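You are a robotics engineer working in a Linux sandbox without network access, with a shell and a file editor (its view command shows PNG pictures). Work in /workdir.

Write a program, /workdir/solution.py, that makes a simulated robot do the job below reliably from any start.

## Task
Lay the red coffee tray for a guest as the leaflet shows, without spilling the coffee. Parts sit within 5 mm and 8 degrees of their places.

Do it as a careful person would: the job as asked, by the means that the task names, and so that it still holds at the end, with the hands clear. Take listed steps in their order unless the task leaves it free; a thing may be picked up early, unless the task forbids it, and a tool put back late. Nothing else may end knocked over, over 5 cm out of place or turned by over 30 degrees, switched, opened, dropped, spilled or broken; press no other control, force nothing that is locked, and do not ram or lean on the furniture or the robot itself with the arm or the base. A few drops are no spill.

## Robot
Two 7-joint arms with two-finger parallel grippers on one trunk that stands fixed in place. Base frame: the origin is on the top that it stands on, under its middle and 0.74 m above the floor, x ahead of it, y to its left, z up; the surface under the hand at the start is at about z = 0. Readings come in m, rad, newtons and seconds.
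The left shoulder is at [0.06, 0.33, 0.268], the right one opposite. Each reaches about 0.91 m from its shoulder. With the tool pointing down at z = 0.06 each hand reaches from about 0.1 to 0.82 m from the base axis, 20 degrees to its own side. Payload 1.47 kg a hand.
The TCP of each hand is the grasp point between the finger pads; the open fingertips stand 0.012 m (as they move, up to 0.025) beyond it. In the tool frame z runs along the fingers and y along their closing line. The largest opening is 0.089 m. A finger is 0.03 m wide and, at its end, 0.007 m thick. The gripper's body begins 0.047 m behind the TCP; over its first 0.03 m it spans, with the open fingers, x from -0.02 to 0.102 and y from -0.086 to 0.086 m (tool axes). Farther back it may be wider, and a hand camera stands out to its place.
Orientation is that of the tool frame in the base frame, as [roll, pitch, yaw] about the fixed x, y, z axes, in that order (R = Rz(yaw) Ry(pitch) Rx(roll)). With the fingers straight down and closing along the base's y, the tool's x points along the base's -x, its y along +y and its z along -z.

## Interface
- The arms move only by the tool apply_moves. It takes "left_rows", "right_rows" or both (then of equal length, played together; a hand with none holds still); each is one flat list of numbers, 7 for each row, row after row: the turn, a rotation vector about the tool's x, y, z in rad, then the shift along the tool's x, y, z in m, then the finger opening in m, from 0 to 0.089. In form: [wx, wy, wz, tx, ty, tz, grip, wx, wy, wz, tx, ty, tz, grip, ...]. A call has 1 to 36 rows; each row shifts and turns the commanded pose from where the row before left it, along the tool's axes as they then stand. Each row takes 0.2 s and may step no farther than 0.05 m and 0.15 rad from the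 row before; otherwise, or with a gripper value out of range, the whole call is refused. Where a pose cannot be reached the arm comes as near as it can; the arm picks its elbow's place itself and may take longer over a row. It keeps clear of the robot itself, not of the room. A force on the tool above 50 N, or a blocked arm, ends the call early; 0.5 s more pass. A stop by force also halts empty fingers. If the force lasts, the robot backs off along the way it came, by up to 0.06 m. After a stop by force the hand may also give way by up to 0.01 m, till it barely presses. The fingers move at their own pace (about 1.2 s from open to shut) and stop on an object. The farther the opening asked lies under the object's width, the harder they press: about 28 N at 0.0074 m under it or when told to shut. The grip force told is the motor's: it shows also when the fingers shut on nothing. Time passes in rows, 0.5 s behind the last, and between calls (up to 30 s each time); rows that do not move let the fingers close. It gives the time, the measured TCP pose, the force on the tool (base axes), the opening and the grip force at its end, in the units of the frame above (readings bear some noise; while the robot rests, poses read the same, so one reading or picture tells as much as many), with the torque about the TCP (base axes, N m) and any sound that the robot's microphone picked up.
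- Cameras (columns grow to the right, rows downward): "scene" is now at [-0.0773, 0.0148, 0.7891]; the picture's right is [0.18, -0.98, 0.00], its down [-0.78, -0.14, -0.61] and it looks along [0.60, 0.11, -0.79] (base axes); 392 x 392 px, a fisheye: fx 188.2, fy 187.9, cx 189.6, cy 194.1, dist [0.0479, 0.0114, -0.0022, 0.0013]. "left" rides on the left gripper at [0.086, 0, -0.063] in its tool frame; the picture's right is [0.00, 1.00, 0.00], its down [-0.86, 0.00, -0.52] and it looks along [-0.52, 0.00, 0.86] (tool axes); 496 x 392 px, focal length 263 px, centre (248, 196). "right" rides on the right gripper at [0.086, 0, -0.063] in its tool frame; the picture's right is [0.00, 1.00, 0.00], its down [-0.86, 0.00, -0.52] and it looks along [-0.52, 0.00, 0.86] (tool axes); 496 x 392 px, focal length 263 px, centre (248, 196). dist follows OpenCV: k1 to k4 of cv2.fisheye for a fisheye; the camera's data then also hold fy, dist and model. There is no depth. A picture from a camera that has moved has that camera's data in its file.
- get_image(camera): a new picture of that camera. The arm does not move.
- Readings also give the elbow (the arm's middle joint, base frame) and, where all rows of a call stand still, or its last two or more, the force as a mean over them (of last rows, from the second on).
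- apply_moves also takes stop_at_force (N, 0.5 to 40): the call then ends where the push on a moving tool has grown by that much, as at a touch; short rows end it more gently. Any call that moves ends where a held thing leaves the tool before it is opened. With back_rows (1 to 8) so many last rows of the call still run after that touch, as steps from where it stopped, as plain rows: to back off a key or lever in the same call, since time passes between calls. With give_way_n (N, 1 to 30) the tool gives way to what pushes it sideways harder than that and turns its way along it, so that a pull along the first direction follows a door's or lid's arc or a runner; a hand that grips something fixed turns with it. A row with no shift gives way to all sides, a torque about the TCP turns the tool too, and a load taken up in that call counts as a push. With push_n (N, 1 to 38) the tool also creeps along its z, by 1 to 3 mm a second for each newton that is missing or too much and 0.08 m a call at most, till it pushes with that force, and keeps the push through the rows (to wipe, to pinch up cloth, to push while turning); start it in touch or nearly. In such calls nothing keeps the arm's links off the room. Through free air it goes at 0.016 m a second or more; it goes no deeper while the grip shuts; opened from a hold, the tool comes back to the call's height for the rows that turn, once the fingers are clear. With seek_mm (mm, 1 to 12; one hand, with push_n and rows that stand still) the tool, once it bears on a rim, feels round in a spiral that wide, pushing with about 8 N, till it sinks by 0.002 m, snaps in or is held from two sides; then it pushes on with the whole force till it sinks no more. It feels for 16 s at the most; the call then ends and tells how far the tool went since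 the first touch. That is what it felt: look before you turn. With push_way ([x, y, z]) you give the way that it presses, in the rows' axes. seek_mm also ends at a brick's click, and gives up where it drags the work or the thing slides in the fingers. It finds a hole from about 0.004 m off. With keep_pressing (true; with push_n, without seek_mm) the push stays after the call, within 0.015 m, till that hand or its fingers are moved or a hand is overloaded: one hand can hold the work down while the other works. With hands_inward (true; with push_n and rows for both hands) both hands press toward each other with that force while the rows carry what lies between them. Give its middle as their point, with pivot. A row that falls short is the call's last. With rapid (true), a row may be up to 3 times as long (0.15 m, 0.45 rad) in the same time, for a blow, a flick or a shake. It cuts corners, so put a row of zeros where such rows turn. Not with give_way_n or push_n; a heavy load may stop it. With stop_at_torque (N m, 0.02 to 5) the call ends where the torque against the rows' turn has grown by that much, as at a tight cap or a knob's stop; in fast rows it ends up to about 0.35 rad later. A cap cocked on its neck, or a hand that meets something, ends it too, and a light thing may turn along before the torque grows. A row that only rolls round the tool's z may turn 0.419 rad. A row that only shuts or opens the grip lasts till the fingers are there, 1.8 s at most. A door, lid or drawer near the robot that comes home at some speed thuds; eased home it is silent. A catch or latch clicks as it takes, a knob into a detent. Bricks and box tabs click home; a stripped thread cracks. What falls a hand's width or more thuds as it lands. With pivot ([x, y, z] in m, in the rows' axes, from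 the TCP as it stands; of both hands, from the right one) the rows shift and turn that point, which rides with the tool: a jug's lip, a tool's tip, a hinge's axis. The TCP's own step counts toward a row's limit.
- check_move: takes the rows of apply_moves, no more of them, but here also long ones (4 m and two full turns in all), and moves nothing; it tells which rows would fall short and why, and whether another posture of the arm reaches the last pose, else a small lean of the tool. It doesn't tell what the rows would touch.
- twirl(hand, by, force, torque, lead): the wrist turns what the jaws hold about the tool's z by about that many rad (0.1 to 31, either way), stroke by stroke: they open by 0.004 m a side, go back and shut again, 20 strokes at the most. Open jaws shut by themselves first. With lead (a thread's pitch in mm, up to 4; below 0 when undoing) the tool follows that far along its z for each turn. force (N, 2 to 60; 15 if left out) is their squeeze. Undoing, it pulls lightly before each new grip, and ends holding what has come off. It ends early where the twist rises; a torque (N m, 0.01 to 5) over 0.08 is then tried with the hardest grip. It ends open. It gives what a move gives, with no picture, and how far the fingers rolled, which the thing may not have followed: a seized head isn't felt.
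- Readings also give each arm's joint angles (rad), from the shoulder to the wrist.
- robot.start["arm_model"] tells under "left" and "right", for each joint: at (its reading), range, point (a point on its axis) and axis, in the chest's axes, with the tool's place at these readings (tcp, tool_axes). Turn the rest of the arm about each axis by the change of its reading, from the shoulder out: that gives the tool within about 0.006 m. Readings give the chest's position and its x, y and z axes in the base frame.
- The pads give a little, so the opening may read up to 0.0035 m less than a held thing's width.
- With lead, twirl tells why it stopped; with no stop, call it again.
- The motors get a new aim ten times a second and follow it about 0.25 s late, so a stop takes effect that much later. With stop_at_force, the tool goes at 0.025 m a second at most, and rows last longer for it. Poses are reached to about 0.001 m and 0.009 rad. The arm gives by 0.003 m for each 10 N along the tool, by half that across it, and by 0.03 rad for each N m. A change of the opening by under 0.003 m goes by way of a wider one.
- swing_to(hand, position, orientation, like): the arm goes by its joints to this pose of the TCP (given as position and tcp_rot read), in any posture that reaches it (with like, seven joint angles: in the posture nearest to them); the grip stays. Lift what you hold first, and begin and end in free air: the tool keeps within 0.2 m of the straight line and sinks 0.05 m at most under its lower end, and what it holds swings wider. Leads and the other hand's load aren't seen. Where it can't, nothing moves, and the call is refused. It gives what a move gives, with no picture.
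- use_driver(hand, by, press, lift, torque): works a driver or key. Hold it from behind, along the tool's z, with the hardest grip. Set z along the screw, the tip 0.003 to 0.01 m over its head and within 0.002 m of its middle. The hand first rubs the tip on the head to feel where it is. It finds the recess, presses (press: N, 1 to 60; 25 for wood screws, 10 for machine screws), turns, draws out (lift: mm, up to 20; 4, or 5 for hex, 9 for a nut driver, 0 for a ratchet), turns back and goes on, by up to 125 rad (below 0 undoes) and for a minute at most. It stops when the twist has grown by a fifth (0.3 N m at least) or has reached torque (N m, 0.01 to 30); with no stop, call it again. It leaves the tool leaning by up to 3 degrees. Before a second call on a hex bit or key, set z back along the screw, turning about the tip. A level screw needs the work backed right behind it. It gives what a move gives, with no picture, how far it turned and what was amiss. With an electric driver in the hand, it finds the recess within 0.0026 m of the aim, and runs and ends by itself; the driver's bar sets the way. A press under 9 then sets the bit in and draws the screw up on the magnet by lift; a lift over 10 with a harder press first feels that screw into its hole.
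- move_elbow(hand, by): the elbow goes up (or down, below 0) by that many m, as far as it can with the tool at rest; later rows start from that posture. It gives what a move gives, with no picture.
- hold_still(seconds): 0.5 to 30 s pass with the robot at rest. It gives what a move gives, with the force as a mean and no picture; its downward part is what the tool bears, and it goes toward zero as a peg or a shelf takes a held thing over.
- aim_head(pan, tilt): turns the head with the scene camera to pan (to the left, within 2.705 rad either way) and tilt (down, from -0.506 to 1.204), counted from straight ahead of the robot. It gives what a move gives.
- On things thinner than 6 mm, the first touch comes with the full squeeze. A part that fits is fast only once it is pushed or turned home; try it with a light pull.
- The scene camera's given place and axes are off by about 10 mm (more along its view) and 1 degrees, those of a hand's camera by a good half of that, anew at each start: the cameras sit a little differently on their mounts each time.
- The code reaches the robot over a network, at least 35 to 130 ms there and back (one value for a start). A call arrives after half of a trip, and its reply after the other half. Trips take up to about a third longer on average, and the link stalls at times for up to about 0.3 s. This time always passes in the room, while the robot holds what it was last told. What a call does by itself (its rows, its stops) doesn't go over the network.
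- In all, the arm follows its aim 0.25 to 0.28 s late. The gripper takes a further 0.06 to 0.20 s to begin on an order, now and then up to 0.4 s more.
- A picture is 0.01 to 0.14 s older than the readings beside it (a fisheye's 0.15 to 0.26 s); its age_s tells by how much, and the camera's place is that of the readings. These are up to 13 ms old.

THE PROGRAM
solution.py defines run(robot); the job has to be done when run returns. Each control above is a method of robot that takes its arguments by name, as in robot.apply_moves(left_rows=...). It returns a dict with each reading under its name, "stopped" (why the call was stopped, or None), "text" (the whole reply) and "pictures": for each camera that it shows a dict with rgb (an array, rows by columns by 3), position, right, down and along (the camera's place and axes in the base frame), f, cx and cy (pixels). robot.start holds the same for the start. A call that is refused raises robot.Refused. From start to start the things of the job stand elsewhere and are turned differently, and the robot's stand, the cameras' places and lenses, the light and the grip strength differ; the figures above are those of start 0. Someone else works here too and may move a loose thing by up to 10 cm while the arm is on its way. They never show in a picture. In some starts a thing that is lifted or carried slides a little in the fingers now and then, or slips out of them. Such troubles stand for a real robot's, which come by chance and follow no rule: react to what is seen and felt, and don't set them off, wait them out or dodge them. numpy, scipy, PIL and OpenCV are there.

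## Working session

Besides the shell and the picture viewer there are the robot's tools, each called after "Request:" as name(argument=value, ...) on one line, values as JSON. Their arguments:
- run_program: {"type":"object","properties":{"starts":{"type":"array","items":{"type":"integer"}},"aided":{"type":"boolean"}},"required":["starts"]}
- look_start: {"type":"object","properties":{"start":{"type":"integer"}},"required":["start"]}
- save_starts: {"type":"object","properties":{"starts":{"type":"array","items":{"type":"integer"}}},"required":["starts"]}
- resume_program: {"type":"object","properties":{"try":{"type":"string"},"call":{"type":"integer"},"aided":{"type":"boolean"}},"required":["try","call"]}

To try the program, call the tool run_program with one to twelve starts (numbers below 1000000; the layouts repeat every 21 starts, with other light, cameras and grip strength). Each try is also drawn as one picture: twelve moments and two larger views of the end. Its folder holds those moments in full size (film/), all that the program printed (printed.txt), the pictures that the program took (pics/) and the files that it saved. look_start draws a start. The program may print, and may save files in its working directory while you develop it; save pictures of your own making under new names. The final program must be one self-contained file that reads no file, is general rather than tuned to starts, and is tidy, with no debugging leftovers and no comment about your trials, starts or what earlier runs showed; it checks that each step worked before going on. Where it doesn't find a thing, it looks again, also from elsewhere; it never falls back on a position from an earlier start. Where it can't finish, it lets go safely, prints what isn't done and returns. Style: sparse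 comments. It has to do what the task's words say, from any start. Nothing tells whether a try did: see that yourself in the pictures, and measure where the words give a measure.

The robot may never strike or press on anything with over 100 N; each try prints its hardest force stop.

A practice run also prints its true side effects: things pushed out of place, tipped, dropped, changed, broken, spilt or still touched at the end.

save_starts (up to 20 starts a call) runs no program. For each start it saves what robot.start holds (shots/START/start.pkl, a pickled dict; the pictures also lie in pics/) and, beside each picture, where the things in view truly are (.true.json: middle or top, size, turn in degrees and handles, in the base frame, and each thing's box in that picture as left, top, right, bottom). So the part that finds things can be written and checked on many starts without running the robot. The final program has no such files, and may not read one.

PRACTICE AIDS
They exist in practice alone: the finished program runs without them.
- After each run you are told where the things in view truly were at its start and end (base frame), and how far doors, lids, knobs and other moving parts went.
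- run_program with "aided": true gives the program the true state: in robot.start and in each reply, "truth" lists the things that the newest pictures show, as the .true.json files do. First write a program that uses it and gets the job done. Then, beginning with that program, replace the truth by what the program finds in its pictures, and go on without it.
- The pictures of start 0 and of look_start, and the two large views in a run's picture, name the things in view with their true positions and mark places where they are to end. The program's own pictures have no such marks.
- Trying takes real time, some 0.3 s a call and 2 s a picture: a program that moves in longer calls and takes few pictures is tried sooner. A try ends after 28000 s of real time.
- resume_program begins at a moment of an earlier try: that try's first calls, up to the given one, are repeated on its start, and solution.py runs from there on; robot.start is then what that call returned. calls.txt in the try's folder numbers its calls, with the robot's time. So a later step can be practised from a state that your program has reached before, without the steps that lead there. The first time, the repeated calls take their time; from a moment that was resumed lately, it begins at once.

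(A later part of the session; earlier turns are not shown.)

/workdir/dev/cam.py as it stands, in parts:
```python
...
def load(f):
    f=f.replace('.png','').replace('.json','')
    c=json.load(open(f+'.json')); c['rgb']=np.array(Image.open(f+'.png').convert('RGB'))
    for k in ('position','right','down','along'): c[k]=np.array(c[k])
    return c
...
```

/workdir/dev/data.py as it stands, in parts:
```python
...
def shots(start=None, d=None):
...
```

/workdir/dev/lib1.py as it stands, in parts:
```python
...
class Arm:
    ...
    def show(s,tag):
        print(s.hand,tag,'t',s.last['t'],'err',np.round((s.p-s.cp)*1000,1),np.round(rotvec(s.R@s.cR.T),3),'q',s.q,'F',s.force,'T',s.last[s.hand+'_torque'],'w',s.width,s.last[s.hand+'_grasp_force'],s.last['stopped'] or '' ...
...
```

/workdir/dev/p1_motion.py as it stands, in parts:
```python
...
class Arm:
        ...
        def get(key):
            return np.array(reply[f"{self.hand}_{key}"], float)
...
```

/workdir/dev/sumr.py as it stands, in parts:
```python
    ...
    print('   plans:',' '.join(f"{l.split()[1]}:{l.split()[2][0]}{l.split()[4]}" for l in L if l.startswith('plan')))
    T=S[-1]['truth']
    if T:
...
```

View /tmp/a.png

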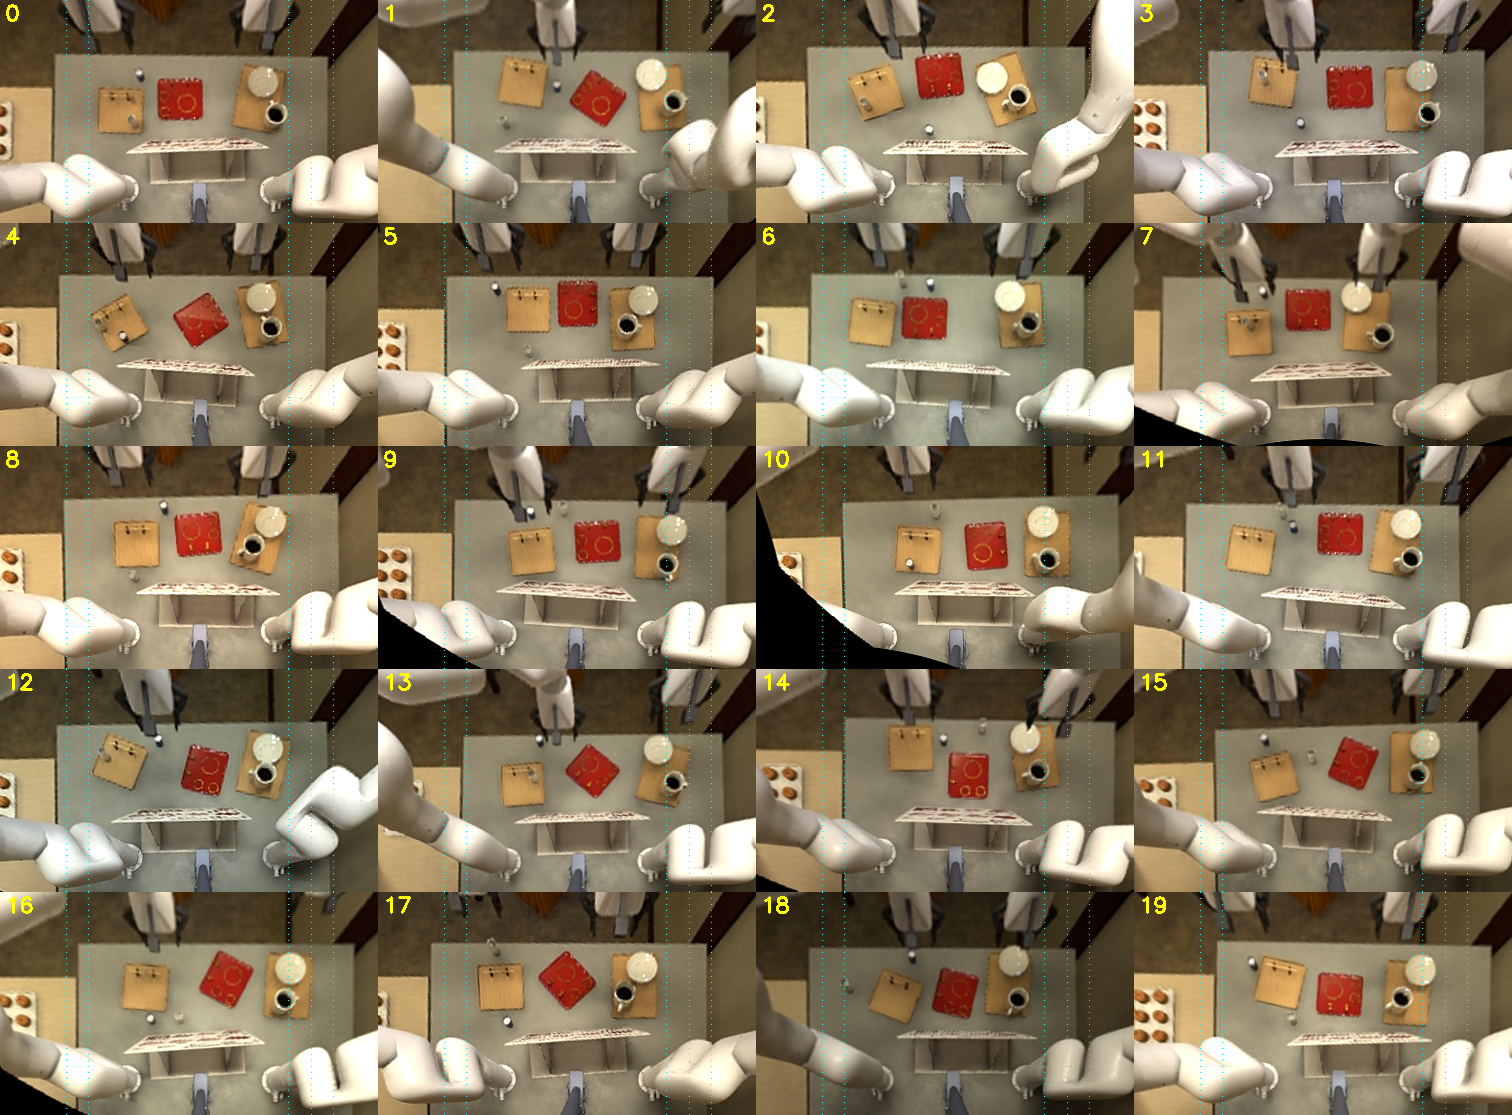

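```bash
cd /workdir; sed -i "s/    T=S\[-1\]\['truth'\]/    T=S[-1]['truth'] if S else None/" dev/sumr.py; python3 dev/sumr.py 016_start9 016_start1 | cut -c1-260; grep -v picture runs/016_start11/log.txt | sed -e 's/  */ /g' | awk '/plan cup/{c++} c>=1' | head -60 | cut -c1-250
```

```text
== 016_start9 | The tray is laid.
   plans: saucer:r0.97 cup:r0.83 milk:l1.14 sugar:l1.08 stirrer:l0.71
   true:  saucer 1.6/z-0/-0/t0 cup 1.0/z1/0/t0 milk 1.0/z0/2/t0 sugar 0.7/z-0/0/t0 stirrer 0.4/z0/0/t0
   ?  locate tray p[ 0.4739 -0.0906 0. ] yaw 93.9 tilt 0.0 seen 0.58 met 0.90 err [-0.1 -0.6 0. ] -0.1 true tilt 0
== 016_start11 | cup: stopped in row 5 (right hand): the held thing left the tool; the commanded pose is now the measured one / milk: it is no longer where it was / The tray is laid.
   plans: saucer:r0.89 cup:r1.07 cup:r1.07 milk:l1.04 milk:l1.05 sugar:l1.07 stirrer:l0.69
   true:  saucer 1.0/z-0/0/t0 cup 0.6/z0/-1/t0 milk 1.0/z0/-1/t0 sugar 0.0/z-0/0/t0 stirrer 1.4/z0/-1/t0
   ?  locate tray p[ 0.5296 -0.0443 0. ] yaw 89.5 tilt 0.0 seen 0.67 met 0.33 err [0.6 2.7 0. ] -0.5 true tilt 0
   !  140.7 r play<follow<move p[ 0.3785 -0.3221 0.0957] e[ 0.4 0.2 -0.2] F[ 0. -1. 0.] w0.0086 g1.3 ([0.383, -0.317, 0.039], 91.0, 0) stopped in row 5 (right hand): the held thing left the tool; the commanded pose is now the measured one
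   ?  still milk p[ 0.6084 0.2176 -0.0003] yaw -27.4 tilt 0.0 seen 1.00 met 0.00 err [14.4 72.6 -0.3] -0.4 true tilt 0
   ?  locate milk p[ 0.6084 0.2176 -0.0003] yaw -137.4 tilt 0.0 seen 1.00 met 0.00 err [14.4 72.6 -0.3] -110.4 true tilt 0
   ?  locate tray p[ 0.5294 -0.047 0. ] yaw 89.4 tilt 0.0 seen 0.58 met 0.86 err [0.4 0. 0. ] -0.6 true tilt 0
== 016_start13 | saucer: stopped in row 12 (right hand): the held thing left the tool; the commanded pose is now the measured one / milk: it is no longer where it was / The tray is laid.
   plans: saucer:r0.99 saucer:r0.99 cup:r1.04 milk:r0.95 milk:r1.03 sugar:l1.02 stirrer:r1.05
   true:  saucer 1.1/z-0/0/t0 cup 1.8/z0/5/t0 milk 1.3/z0/1/t0 sugar 1.6/z-0/0/t0 stirrer 1.2/z0/0/t0
   !  78.5 r play<follow<carry p[ 0.5419 -0.1366 0.0818] e[ 49.5 -151.1 -0.5] F[-0.8 1.7 -0.1] w0.0001 g16.4 ([0.561, -0.292, 0.018], -116.0, 15) stopped in row 12 (right hand): the held thing left the tool; the commanded pose is now the measured one
   ?  locate saucer p[ 0.56 -0.2945 0.0073] yaw -0.6 tilt 15.0 seen 1.00 met 0.98 err [-1. -2.5 -0.7] 0.0 true tilt 15
   ?  off cup [-0.9 1.6 0.7] [4.3 0. ]
   ?  still milk p[0.4402 0.2063 0.0046] yaw 162.4 tilt 0.0 seen 1.00 met 0.02 err [ 25.2 -48.7 -0.4] -6.6 true tilt 0
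   ?  locate milk p[0.4397 0.2022 0.0028] yaw -131.5 tilt 0.0 seen 1.00 met 0.11 err [ 24.7 -52.8 -2.2] 59.5 true tilt 0
   ?  off cup [-0.6 1.6 0.6] [4.5 0. ]
== 016_start18 | The tray is laid.
   plans: saucer:r1.01 cup:l1.11 milk:l1.12 sugar:l1.02 stirrer:r0.52
   true:  saucer 1.3/z0/0/t0 cup 1.2/z1/2/t0 milk 0.5/z0/1/t0 sugar 1.4/z-0/0/t0 stirrer 0.1/z0/0/t0
   ?  survey milk p[0.4688 0.4604 0.0029] yaw 30.6 tilt 0.0 seen 1.00 met 0.72 err [ 0.8 -2.6 2.9] 153.6 true tilt 0
   ?  off saucer [ 0.1 -2.7 1. ] [-0. 0.]
   ?  locate sugar p[0.388 0.012 0.0057] yaw -34.2 tilt 4.2 seen 1.00 met 0.88 err [ 1. -2. 0.7] 0.0 true tilt 0
   ?  off sugar [-1.1 2.9 0.7] [0. 4.2]
   ?  locate tray p[ 0.4504 -0.0134 0. ] yaw 165.8 tilt 0.0 seen 0.56 met 0.80 err [-0.6 -0.4 0. ] -0.2 true tilt 0
plan cup right 14 1.07 [-0.722 0. 0.04 ] [ 0.6 -0.19 -0.61 2.78 -0.22 0.53 -1.4 ] [0. 0. 0.055]
 128.8 r swing<travel<pick p[ 0.3783 -0.3209 0.1602] e[0.2 0.6 0.2] q[ 0.58 -0.5 -0.55 2.66 -0.31 0.95 -1.3 ] F[-0.2 -0.4 -0.3] w0.089 g0.0 ([0.378, -0.309, 0.039], 91.0, 0) 
 130.0 r play<follow<move p[ 0.3793 -0.3219 0.1009] e[ 1.2 -0.4 0.9] q[ 0.6 -0.35 -0.61 2.74 -0.3 0.72 -1.34] F[-0.2 0.4 0.3] w0.089 g0.1 ([0.378, -0.309, 0.039], 91.0, 0) 
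 130.8 r play<set_grip<pick p[ 0.3791 -0.3219 0.1011] e[ 1. -0.4 1.1] q[ 0.6 -0.35 -0.61 2.74 -0.3 0.72 -1.33] F[ 0.3 0.1 -0.8] w0.089 g0.1 ([0.378, -0.309, 0.039], 91.0, 0) 
 131.6 r play<settle<pick p[ 0.3788 -0.3211 0.0991] e[ 1.5 0.1 -0.1] q[ 0.61 -0.34 -0.61 2.74 -0.3 0.71 -1.33] F[-0.5 -0.8 -0.3] w0.089 g0.1 ([0.378, -0.309, 0.039], 91.0, 0) 
 132.5 r play<settle<pick p[ 0.3789 -0.3204 0.0998] e[2. 1.1 0. ] q[ 0.61 -0.34 -0.61 2.74 -0.3 0.71 -1.33] F[-0.2 0.6 -1.4] w0.089 g0.1 ([0.378, -0.309, 0.039], 91.0, 0) 
 133.3 r play<settle<pick p[ 0.3781 -0.3215 0.1005] e[1.5 0.4 0.6] q[ 0.6 -0.35 -0.61 2.74 -0.3 0.71 -1.33] F[0.4 0.5 0.5] w0.089 g0.0 ([0.378, -0.309, 0.039], 91.0, 0) 
 still cup p[ 0.3784 -0.3213 0.0048] yaw 90.8 tilt 0.0 seen 1.00 met 0.91 err [0.2 0.2 0.3] -0.2 true tilt 0
 136.5 r play<feel<pick p[ 0.3782 -0.3223 0.0602] e[ 1.6 -0.4 0.3] q[ 0.64 -0.2 -0.66 2.78 -0.24 0.54 -1.39] F[ 0.2 -0.2 0.9] w0.089 g0.1 ([0.378, -0.309, 0.039], 91.0, 0) 
 138.2 r play<set_grip<pick p[ 0.3784 -0.3223 0.0606] e[ 1.8 -0.4 0.7] q[ 0.64 -0.2 -0.66 2.78 -0.24 0.54 -1.39] F[ 0.7 -0.5 0.9] w0.083 g27.0 ([0.378, -0.309, 0.039], 91.0, 0) 
 140.7 r play<follow<move p[ 0.3785 -0.3221 0.0957] e[ 0.4 0.2 -0.2] q[ 0.6 -0.33 -0.61 2.75 -0.29 0.69 -1.34] F[ 0. -1. 0.] w0.0086 g1.3 ([0.383, -0.317, 0.039], 91.0, 0) stopped in row 5 (right hand): the held thing left the tool; the commanded pos
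 142.7 r play<set_grip<withdraw p[ 0.3786 -0.3221 0.0957] e[0.1 0. 0. ] q[ 0.6 -0.33 -0.61 2.75 -0.29 0.69 -1.35] F[ 0.7 -1. 0.1] w0.0888 g0.0 ([0.379, -0.313, 0.039], 99.0, 0) 
 144.7 r play<follow<move p[ 0.3777 -0.3223 0.1389] e[-0.8 -0.2 1.2] q[ 0.57 -0.46 -0.56 2.69 -0.3 0.87 -1.32] F[-0.7 -0.8 -0.1] w0.0888 g0.1 ([0.379, -0.313, 0.039], 99.0, 0) 
 145.6 r play<follow<move p[ 0.3766 -0.3208 0.1604] e[-1.9 1.3 0.4] q[ 0.56 -0.51 -0.53 2.66 -0.3 0.95 -1.31] F[-0.5 -0.5 -0.3] w0.0888 g0.0 ([0.379, -0.313, 0.039], 99.0, 0) 
 146.4 r play<set_grip<withdraw p[ 0.3768 -0.3208 0.1602] e[-1.7 1.3 0.2] q[ 0.56 -0.51 -0.53 2.66 -0.3 0.95 -1.31] F[0.7 0.2 0.2] w0.0888 g0.0 ([0.379, -0.313, 0.039], 99.0, 0) 
 147.8 r swing<travel<look_from p[ 0.3749 -0.3293 0.1611] e[0.5 0.3 0.1] q[ 0.57 -0.53 -0.56 2.66 -0.33 0.96 -0.86] F[-0.8 -0.5 0.1] w0.0888 g0.1 ([0.379, -0.313, 0.039], 99.0, 0) 
 151.3 r swing<travel<look_from p[ 0.374 -0.3126 0.161 ] e[0.1 0.5 0. ] q[ 0.6 -0.52 -0.53 2.66 -0.32 0.96 1.39] F[-0.2 1. -0.5] w0.0888 g0.1 ([0.379, -0.313, 0.039], 99.0, 0) 
 locate cup p[ 0.3813 -0.3252 0.0046] yaw 98.7 tilt 0.0 seen 1.00 met 0.95 err [0.3 0.2 0.1] -0.3 true tilt 0
 off cup [-274.7 -64.1 -4.4] [49.2 0. ]
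plan cup right 14 1.07 [-0.858 0. 0.04 ] [ 0.6 -0.18 -0.62 2.77 -0.21 0.53 -1.56] [0. 0. 0.055]
 156.2 r swing<travel<pick p[ 0.3815 -0.3252 0.1603] e[ 0.2 -0. 0.3] q[ 0.58 -0.49 -0.55 2.65 -0.31 0.94 -1.46] F[-0.1 0.1 -0.1] w0.0888 g0.1 ([0.379, -0.313, 0.039], 99.0, 0) 
 157.5 r play<follow<move p[ 0.3817 -0.3261 0.1008] e[ 0.4 -0.9 0.9] q[ 0.6 -0.34 -0.62 2.73 -0.29 0.71 -1.49] F[-0.7 0.3 0.2] w0.0888 g0.1 ([0.379, -0.313, 0.039], 99.0, 0) 
 158.3 r play<set_grip<pick p[ 0.3817 -0.3261 0.101 ] e[ 0.4 -0.9 1.1] q[ 0.59 -0.34 -0.61 2.73 -0.3 0.71 -1.49] F[ 0.8 -0.2 0.9] w0.0888 g0.1 ([0.379, -0.313, 0.039], 99.0, 0) 
 159.1 r play<settle<pick p[ 0.3807 -0.3262 0.1001] e[-0.2 -1.7 1. ] q[ 0.59 -0.34 -0.62 2.74 -0.3 0.71 -1.49] F[-0.3 -0.5 0.6] w0.0888 g0.0 ([0.379, -0.313, 0.039], 99.0, 0) 
 160.0 r play<settle<pick p[ 0.3803 -0.3252 0.0988] e[-1. -1.3 -0.2] q[ 0.6 -0.34 -0.61 2.74 -0.3 0.7 -1.49] F[0.1 0.3 0.8] w0.0888 g0.0 ([0.379, -0.313, 0.039], 99.0, 0) 
 160.8 r play<settle<pick p[ 0.3811 -0.3238 0.0998] e[-0.5 0.1 0.4] q[ 0.6 -0.34 -0.61 2.74 -0.29 0.7 -1.49] F[ 0.6 -0.2 0.4] w0.0888 g0.0 ([0.379, -0.313, 0.039], 99.0, 0) 
 still cup p[ 0.3814 -0.3248 0.0048] yaw 98.7 tilt 0.0 seen 1.00 met 0.88 err [0.5 0.6 0.3] -0.3 true tilt 0
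 164.1 r play<feel<pick p[ 0.3818 -0.3235 0.0593] e[ 0.2 0.4 -0.1] q[ 0.64 -0.18 -0.66 2.77 -0.22 0.53 -1.55] F[ 0.1 -0.3 -0.4] w0.0888 g0.0 ([0.379, -0.313, 0.039], 99.0, 0) 
 166.0 r play<set_grip<pick p[ 0.3816 -0.3235 0.0596] e[-0. 0.4 0.2] q[ 0.64 -0.18 -0.66 2.77 -0.22 0.53 -1.54] F[-0.2 0.2 0. ] w0.0828 g27.1 ([0.38, -0.313, 0.039], 99.0, 0) 
 167.6 r play<follow<move p[ 0.381 -0.3241 0.0968] e[-0. -0.6 1.8] q[ 0.59 -0.32 -0.61 2.74 -0.29 0.69 -1.49] F[ 0.3 0.1 -2.4] w0.0828 g26.8 ([0.379, -0.313, 0.076], 99.0, 0) 
 172.5 r play<follow<carry p[ 0.512 -0.0735 0.0959] e[-0.1 -0.6 0.9] q[ 0.88 0.36 -0.39 2.01 0.18 0.8 -0.48] F[-0.2 -0.6 -3.3] w0.0828 g27.3 ([0.519, -0.065, 0.075], 49.0, 0) 
 still tray p[ 0.5297 -0.0474 0. ] yaw 89.6 tilt 0.0 seen 0.47 met 0.91 err [ 0.7 -0.4 0. ] -0.4 true tilt 0
 173.9 r play<follow<move p[ 0.5116 -0.0724 0.0782] e[-0.5 0.5 1.2] q[ 0.87 0.39 -0.37 2.02 0.2 0.76 -0.48] F[ 0.5 -0.8 -3.9] w0.0828 g27.6 ([0.519, -0.064, 0.058], 49.0, 0) 
 174.7 r play<settle<put p[ 0.512 -0.0732 0.0769] e[-0.5 0.2 0.8] q[ 0.87 0.39 -0.37 2.02 0.2 0.76 -0.49] F[ 0. -0.1 -3.4] w0.0828 g27.0 ([0.519, -0.065, 0.057], 49.0, 0) 
 177.8 r play<feel<put p[ 0.5121 -0.0737 0.0649] e[-0.4 -0.3 9.8] q[ 0.86 0.42 -0.36 2.03 0.22 0.73 -0.5 ] F[-0.4 -1.3 -1.9] w0.0828 g27.2 ([0.519, -0.065, 0.044], 49.0, 0) stopped in row 12 (right hand): the force on the tool changed by as much as w
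 178.8 r play<set_grip<withdraw p[ 0.5123 -0.0735 0.0651] e[0.2 0.2 0.2] q[ 0.86 0.42 -0.36 2.03 0.22 0.73 -0.5 ] F[-0.3 -0.1 0.4] w0.0891 g0.1 ([0.519, -0.065, 0.044], 49.0, 0) 
 180.8 r play<follow<move p[ 0.5121 -0.0731 0.1074] e[0. 0.6 0.5] q[ 0.87 0.34 -0.38 2. 0.17 0.83 -0.46] F[-0.1 -0.5 0.1] w0.0891 g0.1 ([0.519, -0.065, 0.044], 49.0, 0) 
 181.7 r play<follow<move p[ 0.5142 -0.0742 0.1295] e[ 2.1 -0.5 -0.5] q[ 0.87 0.3 -0.38 1.98 0.14 0.89 -0.45] F[0. 0.6 0.2] w0.0891 g0.0 ([0.519, -0.065, 0.044], 49.0, 0) 
 182.7 r play<follow<move p[ 0.5119 -0.0742 0.159 ] e[-0.2 -0.5 -1. ] q[ 0.87 0.25 -0.39 1.95 0.12 0.96 -0.43] F[-0.3 0.3 -0.1] w0.0891 g0.1 ([0.519, -0.065, 0.044], 49.0, 0) 
 183.5 r play<set_grip<withdraw p[ 0.5121 -0.0742 0.159 ] e[ 0. -0.5 -1. ] q[ 0.87 0.25 -0.39 1.95 0.12 0.96 -0.43] F[0.3 0.1 0.6] w0.0891 g0.0 ([0.519, -0.065, 0.044], 49.0, 0) 
 185.2 r swing<travel<look_from p[ 0.5114 -0.0835 0.1609] e[ 0. 0. -0.1] q[ 0.58 0.22 -0.08 1.98 0.02 0.95 -1.13] F[ 0.1 0.8 -0.8] w0.0891 g0.0 ([0.519, -0.065, 0.044], 49.0, 0) 
 188.7 r swing<travel<look_from p[ 0.5034 -0.0686 0.1615] e[0.2 0.5 0.5] q[ 0.61 0.22 -0.08 1.97 0.02 0.95 1.1 ] F[0.7 0.1 0.5] w0.0891 g0.1 ([0.519, -0.065, 0.044], 49.0, 0) 
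 locate cup p[ 0.5111 -0.0747 0.0099] yaw 49.1 tilt 0.0 seen 1.00 met 0.98 err [ 0.3 -0.3 0.4] 0.1 true tilt 0
 still tray p[ 0.5295 -0.0471 0. ] yaw 89.4 tilt 0.0 seen 0.70 met 0.83 err [ 0.5 -0.1 0. ] -0.6 true tilt 0
 still saucer p[ 0.5113 -0.0737 0.0049] yaw 28.6 tilt 0.0 seen 0.76 met 0.91 err [ 0.3 0.3 -0.1] -0.0 true tilt 0
 off cup [0. 0. 0.9] [-0.4 0. ]
 191.3 r swing<travel<park p[ 0.4199 -0.4303 0.2997] e[-0.1 -0.3 -0.3] q[ 0.55 -0.48 -0.67 2.18 -0.3 1.36 0. ] F[ 0.3 -0.8 -0.6] w0.0891 g0.1 ([0.608, 0.218, 0.024], -27.0, 0) 
 193.3 l swing<travel<look_from p[0.6029 0.2104 0.1609] e[ 0.4 -0.2 -0.1] q[ 0.58 0.38 -0.42 1.78 0.18 1.02 1. ] F[-0.3 -0.4 -1. ] w0.0888 g0.0 ([0.608, 0.218, 0.024], -27.0, 0) 
 196.8 l swing<travel<look_from p[0.6056 0.2265 0.1613] e[-0.2 -0.3 0.3] q[ 0.56 0.38 -0.42 1.78 0.18 1.02 -1.23] F[ 0.3 -0.2 0.4] w0.0888 g0.0 ([0.608, 0.218, 0.024], -27.0, 0) 
 locate milk p[ 0.6084 0.2176 -0.0003] yaw -27.4 tilt 0.0 seen 1.00 met 0.96 err [ 0.4 -0.4 -0.3] -0.4 true tilt 0
 still sugar p[ 0.5451 0.1677 -0.0001] yaw 0.0 tilt 0.0 seen 1.00 met 1.00 err [ 0.1 -0.3 -0.1] 0.0 true tilt 0
 still stirrer p[0.5053 0.3501 0.0201] yaw 81.2 tilt 0.0 seen 0.92 met 1.00 err [0.3 0.1 1.1] 0.2 true tilt 0
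 off milk [ 197.3 -132.6 -5.3] [-116.9 0. ]
plan milk left 36 1.04 [2.04 0.1 0.035] [ 0.6 0.59 -0.44 1.85 0.35 0.78 -0.5 ] [0. 0. 0.045]
 200.2 l swing<travel<pick p[0.6082 0.2178 0.1602] e[-0.2 0.2 0.2] q[ 0.65 0.4 -0.52 1.77 0.23 1.03 -0.43] F[ 0.2 -1. -0.4] w0.0888 g0.0 ([0.608, 0.218, 0.024], -27.0, 0) 
 201.1 l play<follow<move p[0.6084 0.2176 0.1454] e[ 0. -0. 0.3] q[ 0.64 0.43 -0.51 1.78 0.24 1. -0.44] F[1.1 0.1 0.3] w0.0888 g0.0 ([0.608, 0.218, 0.024], -27.0, 0) 
 202.3 l play<follow<move p[0.6093 0.2156 0.0837] e[ 0.9 -2. -0.4] q[ 0.61 0.52 -0.46 1.83 0.3 0.86 -0.47] F[-0.1 -0.2 0.5] w0.0539 g0.0 ([0.598, 0.165, 0.024], -27.0, 0) 
 203.1 l play<set_grip<pick p[0.6093 0.2157 0.0841] e[ 0.9 -1.9 -0. ] q[ 0.61 0.52 -0.46 1.83 0.3 0.86 -0.47] F[ 0. 0.4 -0.5] w0.0539 g0.0 ([0.594, 0.145, 0.024], -27.0, 0) 
 204.0 l play<settle<pick p[0.6088 0.2184 0.0839] e[ 1.1 -0.8 -0.2] q[ 0.61 0.52 -0.46 1.84 0.3 0.86 -0.48] F[-1.3 0.6 -0.1] w0.0539 g0.1 ([0.594, 0.145, 0.024], -27.0, 0) 
 204.8 l play<settle<pick p[0.6077 0.2182 0.084 ] e[ 0.3 -0.5 -0.3] q[ 0.61 0.52 -0.46 1.84 0.3 0.86 -0.48] F[-0.3 -0.4 -0.1] w0.0539 g0.1 ([0.594, 0.145, 0.024], -27.0, 0) 
```

```bash
cd /workdir; cat > dev/show.sh <<'E'
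#!/bin/bash
# show.sh run from to : compact log between two times
grep -v picture /workdir/runs/$1/log.txt | sed -e 's/  */ /g' -e 's/play<//' -e 's/follow<//' | awk -v a=$2 -v b=$3 '{if ($1+0>0) t=$1+0; if (t>=a && t<=b) print}' | cut -c1-${4:-210}
E
chmod +x dev/show.sh; dev/show.sh 016_start11 56 127 | sed -e 's/q\[[^]]*\]//'; python3 - <<'E'
import pickle
for run in ('016_start11','016_start18'):
    S=pickle.load(open(f'/workdir/runs/{run}/shots.pkl','rb')); last={}
    for i,s in enumerate(S):
        for n in ('tray','china tray','sugar tray','leaflet'):
            t=s['truth'].get(n)
            if t and last.get(n)!=(t['centre'],t['yaw']): print(run,i,s['tag'],n,t['centre'],t['yaw']); last[n]=(t['centre'],t['yaw'])
E
```

```text
 60.8 r swing<travel<look_from p[ 0.5521 -0.313 0.161 ] e[-0.1 0.3 0. ]  F[ 0.1 -0.3 0.1] w0.0889 g0.0 ([0.557, -0.322, 0.015], 136.0, 0) 
 64.3 r swing<travel<look_from p[ 0.5526 -0.3293 0.1616] e[0.1 0.5 0.6]  F[ 0.5 -0.2 -0.3] w0.0889 g0.1 ([0.557, -0.322, 0.015], 136.0, 0) 
 locate saucer p[ 0.5563 -0.3216 0.0043] yaw -0.0 tilt 0.0 seen 1.00 met 0.96 err [-0.7 0.4 -0.7] -0.0 true tilt 0
 still cup p[ 0.3789 -0.3215 0.0055] yaw 89.1 tilt 0.0 seen 0.80 met 0.95 err [ 0.7 -0. 1. ] -1.9 true tilt 0
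 off saucer [-256.4 -55.8 -0.7] [-0. 0.]
plan saucer right 288 0.89 [0.501 0. 0.051] [ 0.6 0.68 -0.18 1.79 -0.67 1.18 0.87] [0. 0.071 0.029]
 70.8 r swing<travel<pick p[ 0.5569 -0.2339 0.16 ] e[0.6 0.4 0. ]  F[-0.5 -0.1 0.4] w0.0889 g0.1 ([0.557, -0.322, 0.015], 136.0, 0) 
 71.6 r move p[ 0.5563 -0.2341 0.1504] e[-0. 0.2 1.8]  F[-1.2 0. 0.3] w0.0889 g0.1 ([0.557, -0.322, 0.015], 136.0, 0) 
 73.0 r move p[ 0.5558 -0.2357 0.071 ] e[-0.5 -1.4 0.4]  F[ 0.6 -0.4 -0.5] w0.0172 g0.0 ([0.557, -0.322, 0.015], 136.0, 0) 
 73.9 r set_grip<pick p[ 0.556 -0.2349 0.071 ] e[-0.3 -0.6 0.4]  F[-0.4 0.6 -0.3] w0.0172 g0.1 ([0.557, -0.322, 0.015], 136.0, 0) 
 74.7 r settle<pick p[ 0.5572 -0.2346 0.0702] e[ 0.7 -0.7 -0. ]  F[-0.5 -0.4 0. ] w0.0172 g0.0 ([0.557, -0.322, 0.015], 136.0, 0) 
 75.5 r settle<pick p[ 0.5568 -0.2333 0.0701] e[ 0.8 0.4 -0.3]  F[-0.3 1.5 0.8] w0.0172 g0.1 ([0.557, -0.322, 0.015], 136.0, 0) 
 76.3 r settle<pick p[ 0.5571 -0.2342 0.0707] e[ 1.3 -0.1 0.1]  F[-0.6 0. 0.7] w0.0172 g0.1 ([0.557, -0.322, 0.015], 136.0, 0) 
 still saucer p[ 0.5563 -0.3219 0.004 ] yaw -0.0 tilt 0.0 seen 0.83 met 0.98 err [-0.7 0.1 -1. ] -0.0 true tilt 0
 78.5 r feel<pick p[ 0.5563 -0.2329 0.0481] e[ 0.5 1.2 -0.5]  F[ 0.2 -0.7 0.6] w0.0172 g0.1 ([0.557, -0.322, 0.015], 136.0, 0) 
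 80.6 r feel<pick p[ 0.5555 -0.249 0.0336] e[-0.3 1.2 -0. ]  F[-0.1 -0.2 0.1] w0.0172 g0.1 ([0.557, -0.322, 0.015], 136.0, 0) 
 82.0 r set_grip<pick p[ 0.5556 -0.2491 0.0342] e[-0.2 1.1 0.6]  F[-0.2 -1.3 2.5] w0.0061 g28.0 ([0.556, -0.322, 0.015], 135.0, 0) 
 84.1 r move p[ 0.5563 -0.2489 0.0809] e[ 0.5 0.5 -0.8]  F[-0.2 1.2 -0.3] w0.0039 g11.4 ([0.558, -0.317, 0.03], 138.0, 27) 
 87.9 r carry p[0.4707 0.0018 0.0818] e[-0.3 2.7 0.1]  F[ 0.2 -0.6 -0.1] w0.0038 g25.6 ([0.504, -0.058, 0.031], 165.0, 26) 
 still tray p[ 0.5247 -0.0368 0. ] yaw 88.7 tilt 0.0 seen 0.49 met 0.68 err [-0.3 -0.8 0. ] -0.3 true tilt 0
 89.3 r move p[0.4714 0.0011 0.0661] e[-0.3 3.3 0.4]  F[-1.1 1. -0.1] w0.0038 g25.6 ([0.508, -0.063, 0.024], 164.0, 17) 
 90.1 r settle<put p[ 0.4723 -0.0025 0.0656] e[0.1 2.3 0.3]  F[-1.8 2.5 0.4] w0.0038 g25.5 ([0.509, -0.067, 0.024], 164.0, 16) 
 91.0 r settle<put p[ 0.4724 -0.003 0.0662] e[0.6 1.6 0.9]  F[0.5 0.8 0.7] w0.0038 g25.5 ([0.509, -0.067, 0.024], 164.0, 17) 
 91.8 r settle<put p[ 0.4715 -0.0028 0.0652] e[-0.1 1.5 0.1]  F[0.7 1.3 0.4] w0.0038 g25.2 ([0.508, -0.067, 0.024], 164.0, 16) 
 94.6 r feel<put p[ 0.4721 -0.0032 0.0385] e[0.5 1.1 3.4]  F[-1.7 0.5 5.8] w0.004 g26.1 ([0.511, -0.073, 0.016], 162.0, 2) 
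 96.7 r set_grip<withdraw p[ 0.4723 -0.0038 0.0393] e[0.7 0.5 4.2]  F[0.8 0.1 0.4] w0.0181 g0.0 ([0.511, -0.074, 0.015], 162.0, 0) 
 98.5 r move p[0.4634 0.0105 0.05 ] e[-0.4 0.7 -0.1]  F[-0.3 0.8 0. ] w0.0181 g0.0 ([0.511, -0.074, 0.015], 162.0, 0) 
 99.9 r move p[0.4641 0.0092 0.0741] e[ 0.3 -0.6 -0. ]  F[-0.3 0.9 0.2] w0.0181 g0.0 ([0.511, -0.074, 0.015], 162.0, 0) 
 101.2 r move p[0.4644 0.0109 0.1301] e[0.6 1.1 0.1]  F[-0.4 -0.9 0. ] w0.0181 g0.0 ([0.511, -0.074, 0.015], 162.0, 0) 
 102.2 r move p[0.4653 0.0112 0.1607] e[1.5 1.4 0.7]  F[-0.1 -0.4 -0.7] w0.0714 g0.0 ([0.511, -0.074, 0.015], 162.0, 0) 
 103.0 r set_grip<withdraw p[0.4657 0.011 0.1606] e[1.9 1.2 0.6]  F[ 0.9 -0.3 -0.2] w0.089 g0.2 ([0.511, -0.074, 0.015], 162.0, 0) 
 104.7 r swing<travel<look_from p[ 0.4977 -0.0591 0.1609] e[-0.7 -0.1 -0.1]  F[ 0.3 -0.4 -0.6] w0.089 g0.2 ([0.511, -0.074, 0.015], 162.0, 0) 
 108.2 r swing<travel<look_from p[ 0.5068 -0.0725 0.1611] e[-0. 0.7 0.1]  F[ 0.7 0.9 -1.5] w0.089 g0.0 ([0.511, -0.074, 0.015], 162.0, 0) 
 locate saucer p[ 0.5108 -0.0738 0.0042] yaw 28.6 tilt 0.0 seen 1.00 met 0.93 err [-0.2 0.2 -0.8] -0.0 true tilt 0
 still tray p[ 0.5291 -0.0456 0. ] yaw 89.5 tilt 0.0 seen 0.69 met 0.46 err [0.1 1.4 0. ] -0.5 true tilt 0
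 109.4 r swing<travel<look_from p[ 0.5264 -0.045 0.161 ] e[0.7 0.6 0. ]  F[0.7 0.4 0.3] w0.089 g0.1 ([0.511, -0.074, 0.015], 162.0, 0) 
 113.0 r swing<travel<look_from p[ 0.5175 -0.0312 0.1611] e[0.6 0.4 0.1]  F[ 0.6 0.1 -1.1] w0.089 g0.2 ([0.511, -0.074, 0.015], 162.0, 0) 
 locate tray p[ 0.5296 -0.0443 0. ] yaw 89.5 tilt 0.0 seen 0.67 met 0.33 err [0.6 2.7 0. ] -0.5 true tilt 0
 114.9 r swing<travel<look_from p[ 0.5218 -0.042 0.1608] e[ 0.1 0.2 -0.2]  F[-0.4 -0.7 0.1] w0.089 g0.0 ([0.511, -0.074, 0.015], 162.0, 0) 
 118.4 r swing<travel<look_from p[ 0.5301 -0.0563 0.1608] e[-0.1 0.1 -0.2]  F[ 0.5 -0.5 0. ] w0.089 g0.1 ([0.511, -0.074, 0.015], 162.0, 0) 
 locate tray p[ 0.5294 -0.0469 0. ] yaw 89.5 tilt 0.0 seen 0.69 met 0.81 err [0.4 0.1 0. ] -0.5 true tilt 0
 off saucer [ 1. 0.3 -0.8] [-0. 0.]
 120.5 r swing<travel<look_from p[ 0.3741 -0.3295 0.161 ] e[-0.2 0.2 0. ]  F[ 0.4 -1. 0.7] w0.089 g0.1 ([0.378, -0.309, 0.039], 91.0, 0) 
 124.0 r swing<travel<look_from p[ 0.3739 -0.3131 0.161 ] e[0. 0. 0.]  F[ 0.4 0.2 -0.1] w0.089 g0.1 ([0.378, -0.309, 0.039], 91.0, 0) 
 locate cup p[ 0.3781 -0.3215 0.0047] yaw 90.8 tilt 0.0 seen 1.00 met 0.95 err [-0.1 -0. 0.2] -0.2 true tilt 0
 off cup [-274. -59.3 -4.3] [41.3 0. ]
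plan cup right 14 1.07 [-0.722 0. 0.04 ] [ 0.6 -0.19 -0.61 2.78 -0.22 0.53 -1.4 ] [0. 0. 0.055]
016_start11 0 None look_from<survey<calibrate tray [0.525, -0.036, 0.013] 89.0
016_start11 0 None look_from<survey<calibrate china tray [0.484, -0.282, 0.006] 81.0
016_start11 0 None look_from<survey<calibrate sugar tray [0.451, 0.358, 0.013] 81.0
016_start11 0 None look_from<survey<calibrate leaflet [0.177, -0.006, 0.133] 85.0
016_start11 17 saucer look_from<look_at<locate tray [0.529, -0.047, 0.013] 90.0
016_start11 26 cup look_from<look_at<locate china tray [0.487, -0.283, 0.006] 81.0
016_start11 52 stirrer carry<shift<lay sugar tray [0.452, 0.358, 0.013] 81.0
016_start18 0 None look_from<survey<calibrate tray [0.45, -0.013, 0.013] 166.0
016_start18 0 None look_from<survey<calibrate china tray [0.491, -0.255, 0.006] 85.0
016_start18 0 None look_from<survey<calibrate sugar tray [0.438, 0.257, 0.013] 69.0
016_start18 0 None look_from<survey<calibrate leaflet [0.185, -0.04, 0.133] 89.0
016_start18 17 saucer look_from<look_at<locate tray [0.451, -0.013, 0.013] 166.0
016_start18 40 stirrer carry<shift<lay sugar tray [0.437, 0.257, 0.013] 68.0
```

View /workdir/runs/016_start11/film.png

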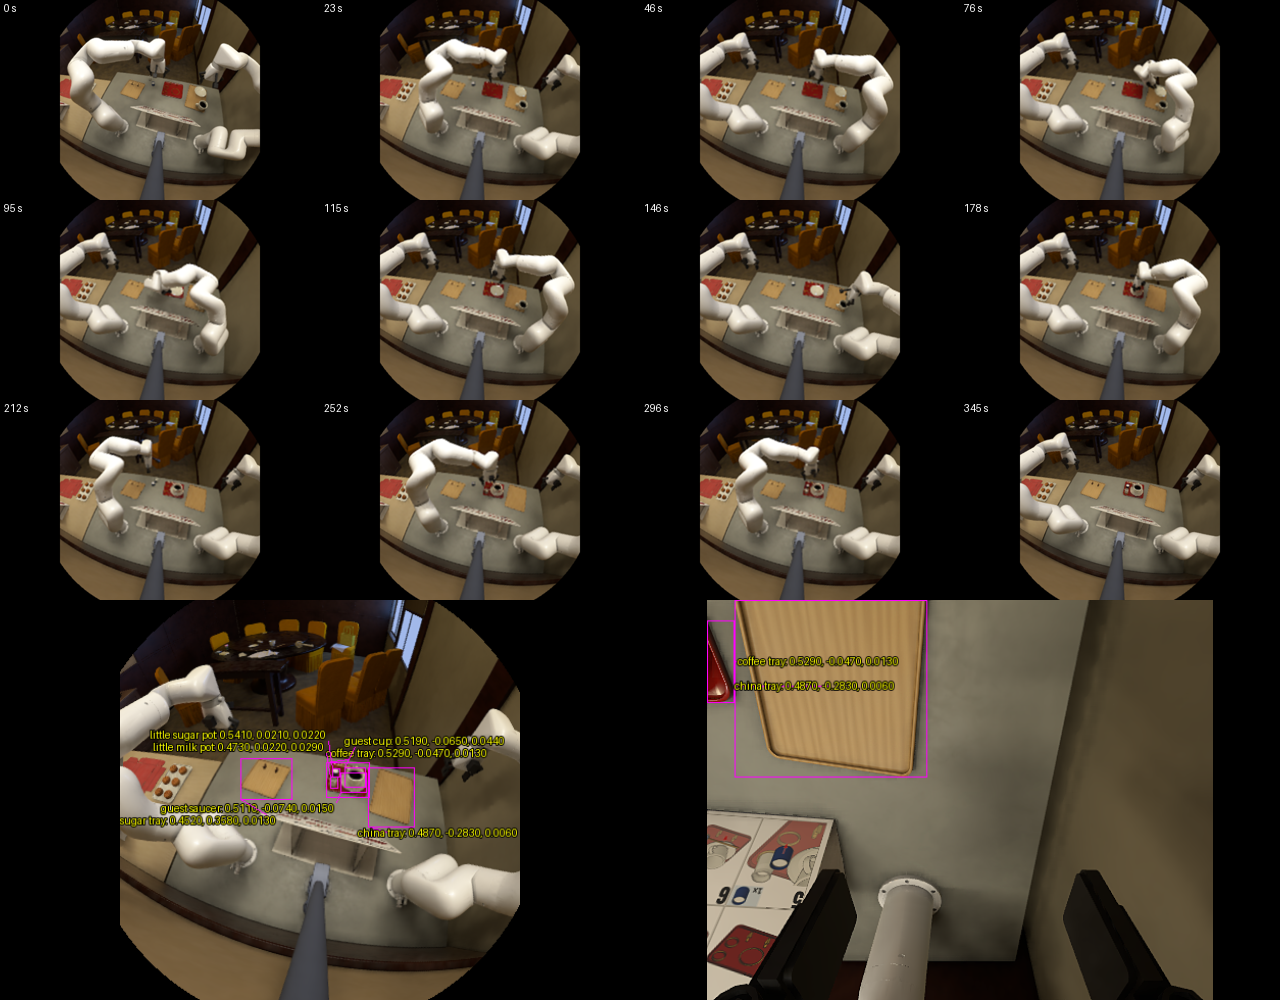

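```bash
cd /workdir; grep -h -m3 "follow" runs/012_start18/log.txt | cut -c1-250; python3 - <<'E'
import re,glob,numpy as np
for d in sorted(glob.glob('/workdir/runs/01[012569]_*')):
    out=[];cur=[]
    for l in open(d+'/log.txt'):
        m=re.search(r'p\[(.*?)\].* w([\d.]+) g([\d.]+) \(\[(.*?)\], (\S+), (\d+)\)',l)
        if not m: continue
        w,g=float(m[2]),float(m[3])
        if g>8 and w>0.002: cur.append((np.array(m[1].split(),float),np.array(m[4].split(','),float),float(m[5]),int(m[6]),w,g))
        elif cur:
            dz=[(c[1][2]-c[0][2]) for c in cur]; r=[np.hypot(*(c[1]-c[0])[:2]) for c in cur]
            out.append(f"w{cur[0][4]*1000:.0f}: t{max(c[3] for c in cur)} dz{(min(dz)-dz[0])*1000:.0f} dr{(r[-2 if len(r)>1 else 0]-r[0])*1000:.0f}"); cur=[]
    print(d.split('/')[-1],' | '.join(out))
E
```

```text
010_start0 w6: t12 dz-12 dr-2 | w83: t1 dz-1 dr0 | w34: t0 dz-0 dr0 | w34: t0 dz-0 dr-0 | w6: t1 dz-1 dr0
011_start1 w7: t12 dz-10 dr-3 | w83: t0 dz0 dr0 | w34: t0 dz-4 dr0 | w34: t0 dz-4 dr0 | w6: t24 dz0 dr-1
011_start2 w7: t12 dz-11 dr-3 | w83: t0 dz0 dr-0 | w34: t0 dz-0 dr-0 | w6: t0 dz-0 dr-1
011_start3 w6: t12 dz-12 dr0 | w82: t3 dz-4 dr0 | w34: t0 dz-0 dr-0 | w34: t0 dz-3 dr-0 | w6: t29 dz-0 dr-0
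011_start4 w6: t12 dz-12 dr-3 | w83: t0 dz0 dr-1 | w34: t0 dz-1 dr-1 | w34: t0 dz-0 dr0 | w6: t0 dz-0 dr-0
011_start5 w6: t13 dz-12 dr-3 | w83: t0 dz-0 dr0 | w34: t0 dz-0 dr-0 | w34: t0 dz-0 dr0 | w6: t3 dz-1 dr0
011_start6 w6: t12 dz-11 dr-3 | w83: t0 dz0 dr0 | w34: t0 dz0 dr1 | w34: t0 dz-0 dr0
011_start7 w6: t12 dz-13 dr-2 | w82: t0 dz0 dr0 | w34: t0 dz-1 dr0 | w34: t0 dz-0 dr-0 | w6: t0 dz-0 dr0
011_start8 w6: t13 dz-15 dr-1 | w83: t0 dz0 dr-1 | w34: t0 dz-1 dr-1 | w34: t0 dz-0 dr-0 | w6: t17 dz-0 dr-0
012_start10 w6: t14 dz-14 dr-3 | w83: t0 dz-0 dr-0 | w34: t0 dz-0 dr0 | w34: t0 dz-5 dr-0 | w6: t21 dz0 dr-1
012_start11 w6: t29 dz-28 dr-1 | w83: t1 dz0 dr-0 | w34: t0 dz-1 dr0 | w34: t0 dz-1 dr-0 | w6: t1 dz-0 dr1
012_start12 w7: t12 dz-12 dr-3 | w83: t0 dz-0 dr-0 | w34: t0 dz-0 dr0 | w34: t0 dz-0 dr0 | w6: t1 dz-0 dr1
012_start13 w6: t13 dz-11 dr-2 | w83: t0 dz0 dr0 | w34: t0 dz-0 dr-0 | w34: t0 dz-3 dr-0 | w6: t2 dz-0 dr0
012_start14 w6: t12 dz-11 dr-3 | w83: t1 dz0 dr-0 | w34: t0 dz-0 dr-0 | w34: t0 dz-0 dr0 | w6: t2 dz-0 dr-0
012_start15 w6: t12 dz-12 dr-3 | w83: t0 dz0 dr-0 | w34: t0 dz-0 dr1 | w34: t0 dz-0 dr0 | w5: t4 dz-1 dr0
012_start16 w7: t12 dz-11 dr-3 | w83: t0 dz-0 dr0 | w34: t0 dz-4 dr-0 | w34: t0 dz-3 dr0 | w6: t3 dz-1 dr-0
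012_start17 w6: t13 dz-12 dr-4 | w83: t0 dz0 dr0 | w34: t0 dz0 dr-1 | w34: t0 dz-0 dr1
012_start18 w6: t12 dz-11 dr-3 | w83: t2 dz-6 dr-2 | w34: t0 dz-4 dr-1 | w34: t1 dz-2 dr-0 | w6: t0 dz-0 dr0
012_start19 w6: t13 dz-12 dr-2 | w83: t0 dz0 dr-0 | w34: t0 dz-0 dr0 | w34: t0 dz-0 dr0 | w6: t3 dz-0 dr-0
012_start9 w6: t12 dz-13 dr-2 | w83: t0 dz-0 dr1 | w34: t0 dz-0 dr-0 | w6: t4 dz-1 dr-1
015_start14 w6: t12 dz-11 dr-2 | w83: t0 dz0 dr-0 | w34: t0 dz-0 dr-1 | w34: t0 dz-0 dr-0 | w6: t1 dz-0 dr-0
016_start11 w6: t27 dz-32 dr1 | w83: t0 dz0 dr0 | w83: t0 dz-0 dr0 | w34: t0 dz-0 dr0 | w34: t0 dz-0 dr0 | w6: t18 dz0 dr0
016_start13 w6: t13 dz-12 dr0 | w6: t15 dz0 dr3 | w83: t2 dz-4 dr0 | w34: t0 dz-0 dr1 | w34: t0 dz-1 dr-0 | w6: t9 dz-0 dr0
016_start18 w6: t12 dz-12 dr-3 | w83: t2 dz-5 dr-0 | w34: t0 dz-0 dr0 | w34: t0 dz-0 dr-0 | w6: t15 dz0 dr-1
016_start2 w6: t12 dz-11 dr-3 | w83: t0 dz-0 dr0 | w34: t0 dz-1 dr-0 | w34: t0 dz-1 dr-0 | w6: t1 dz-0 dr-0
016_start3 w6: t14 dz-15 dr-4 | w83: t3 dz-5 dr-1 | w34: t0 dz-0 dr-0 | w34: t0 dz0 dr-0 | w6: t3 dz-1 dr-0
016_start7 
016_start9 w6: t13 dz-13 dr-3 | w83: t0 dz0 dr0 | w34: t0 dz-0 dr-0 | w34: t0 dz-0 dr0 | w6: t3 dz-1 dr-0
```

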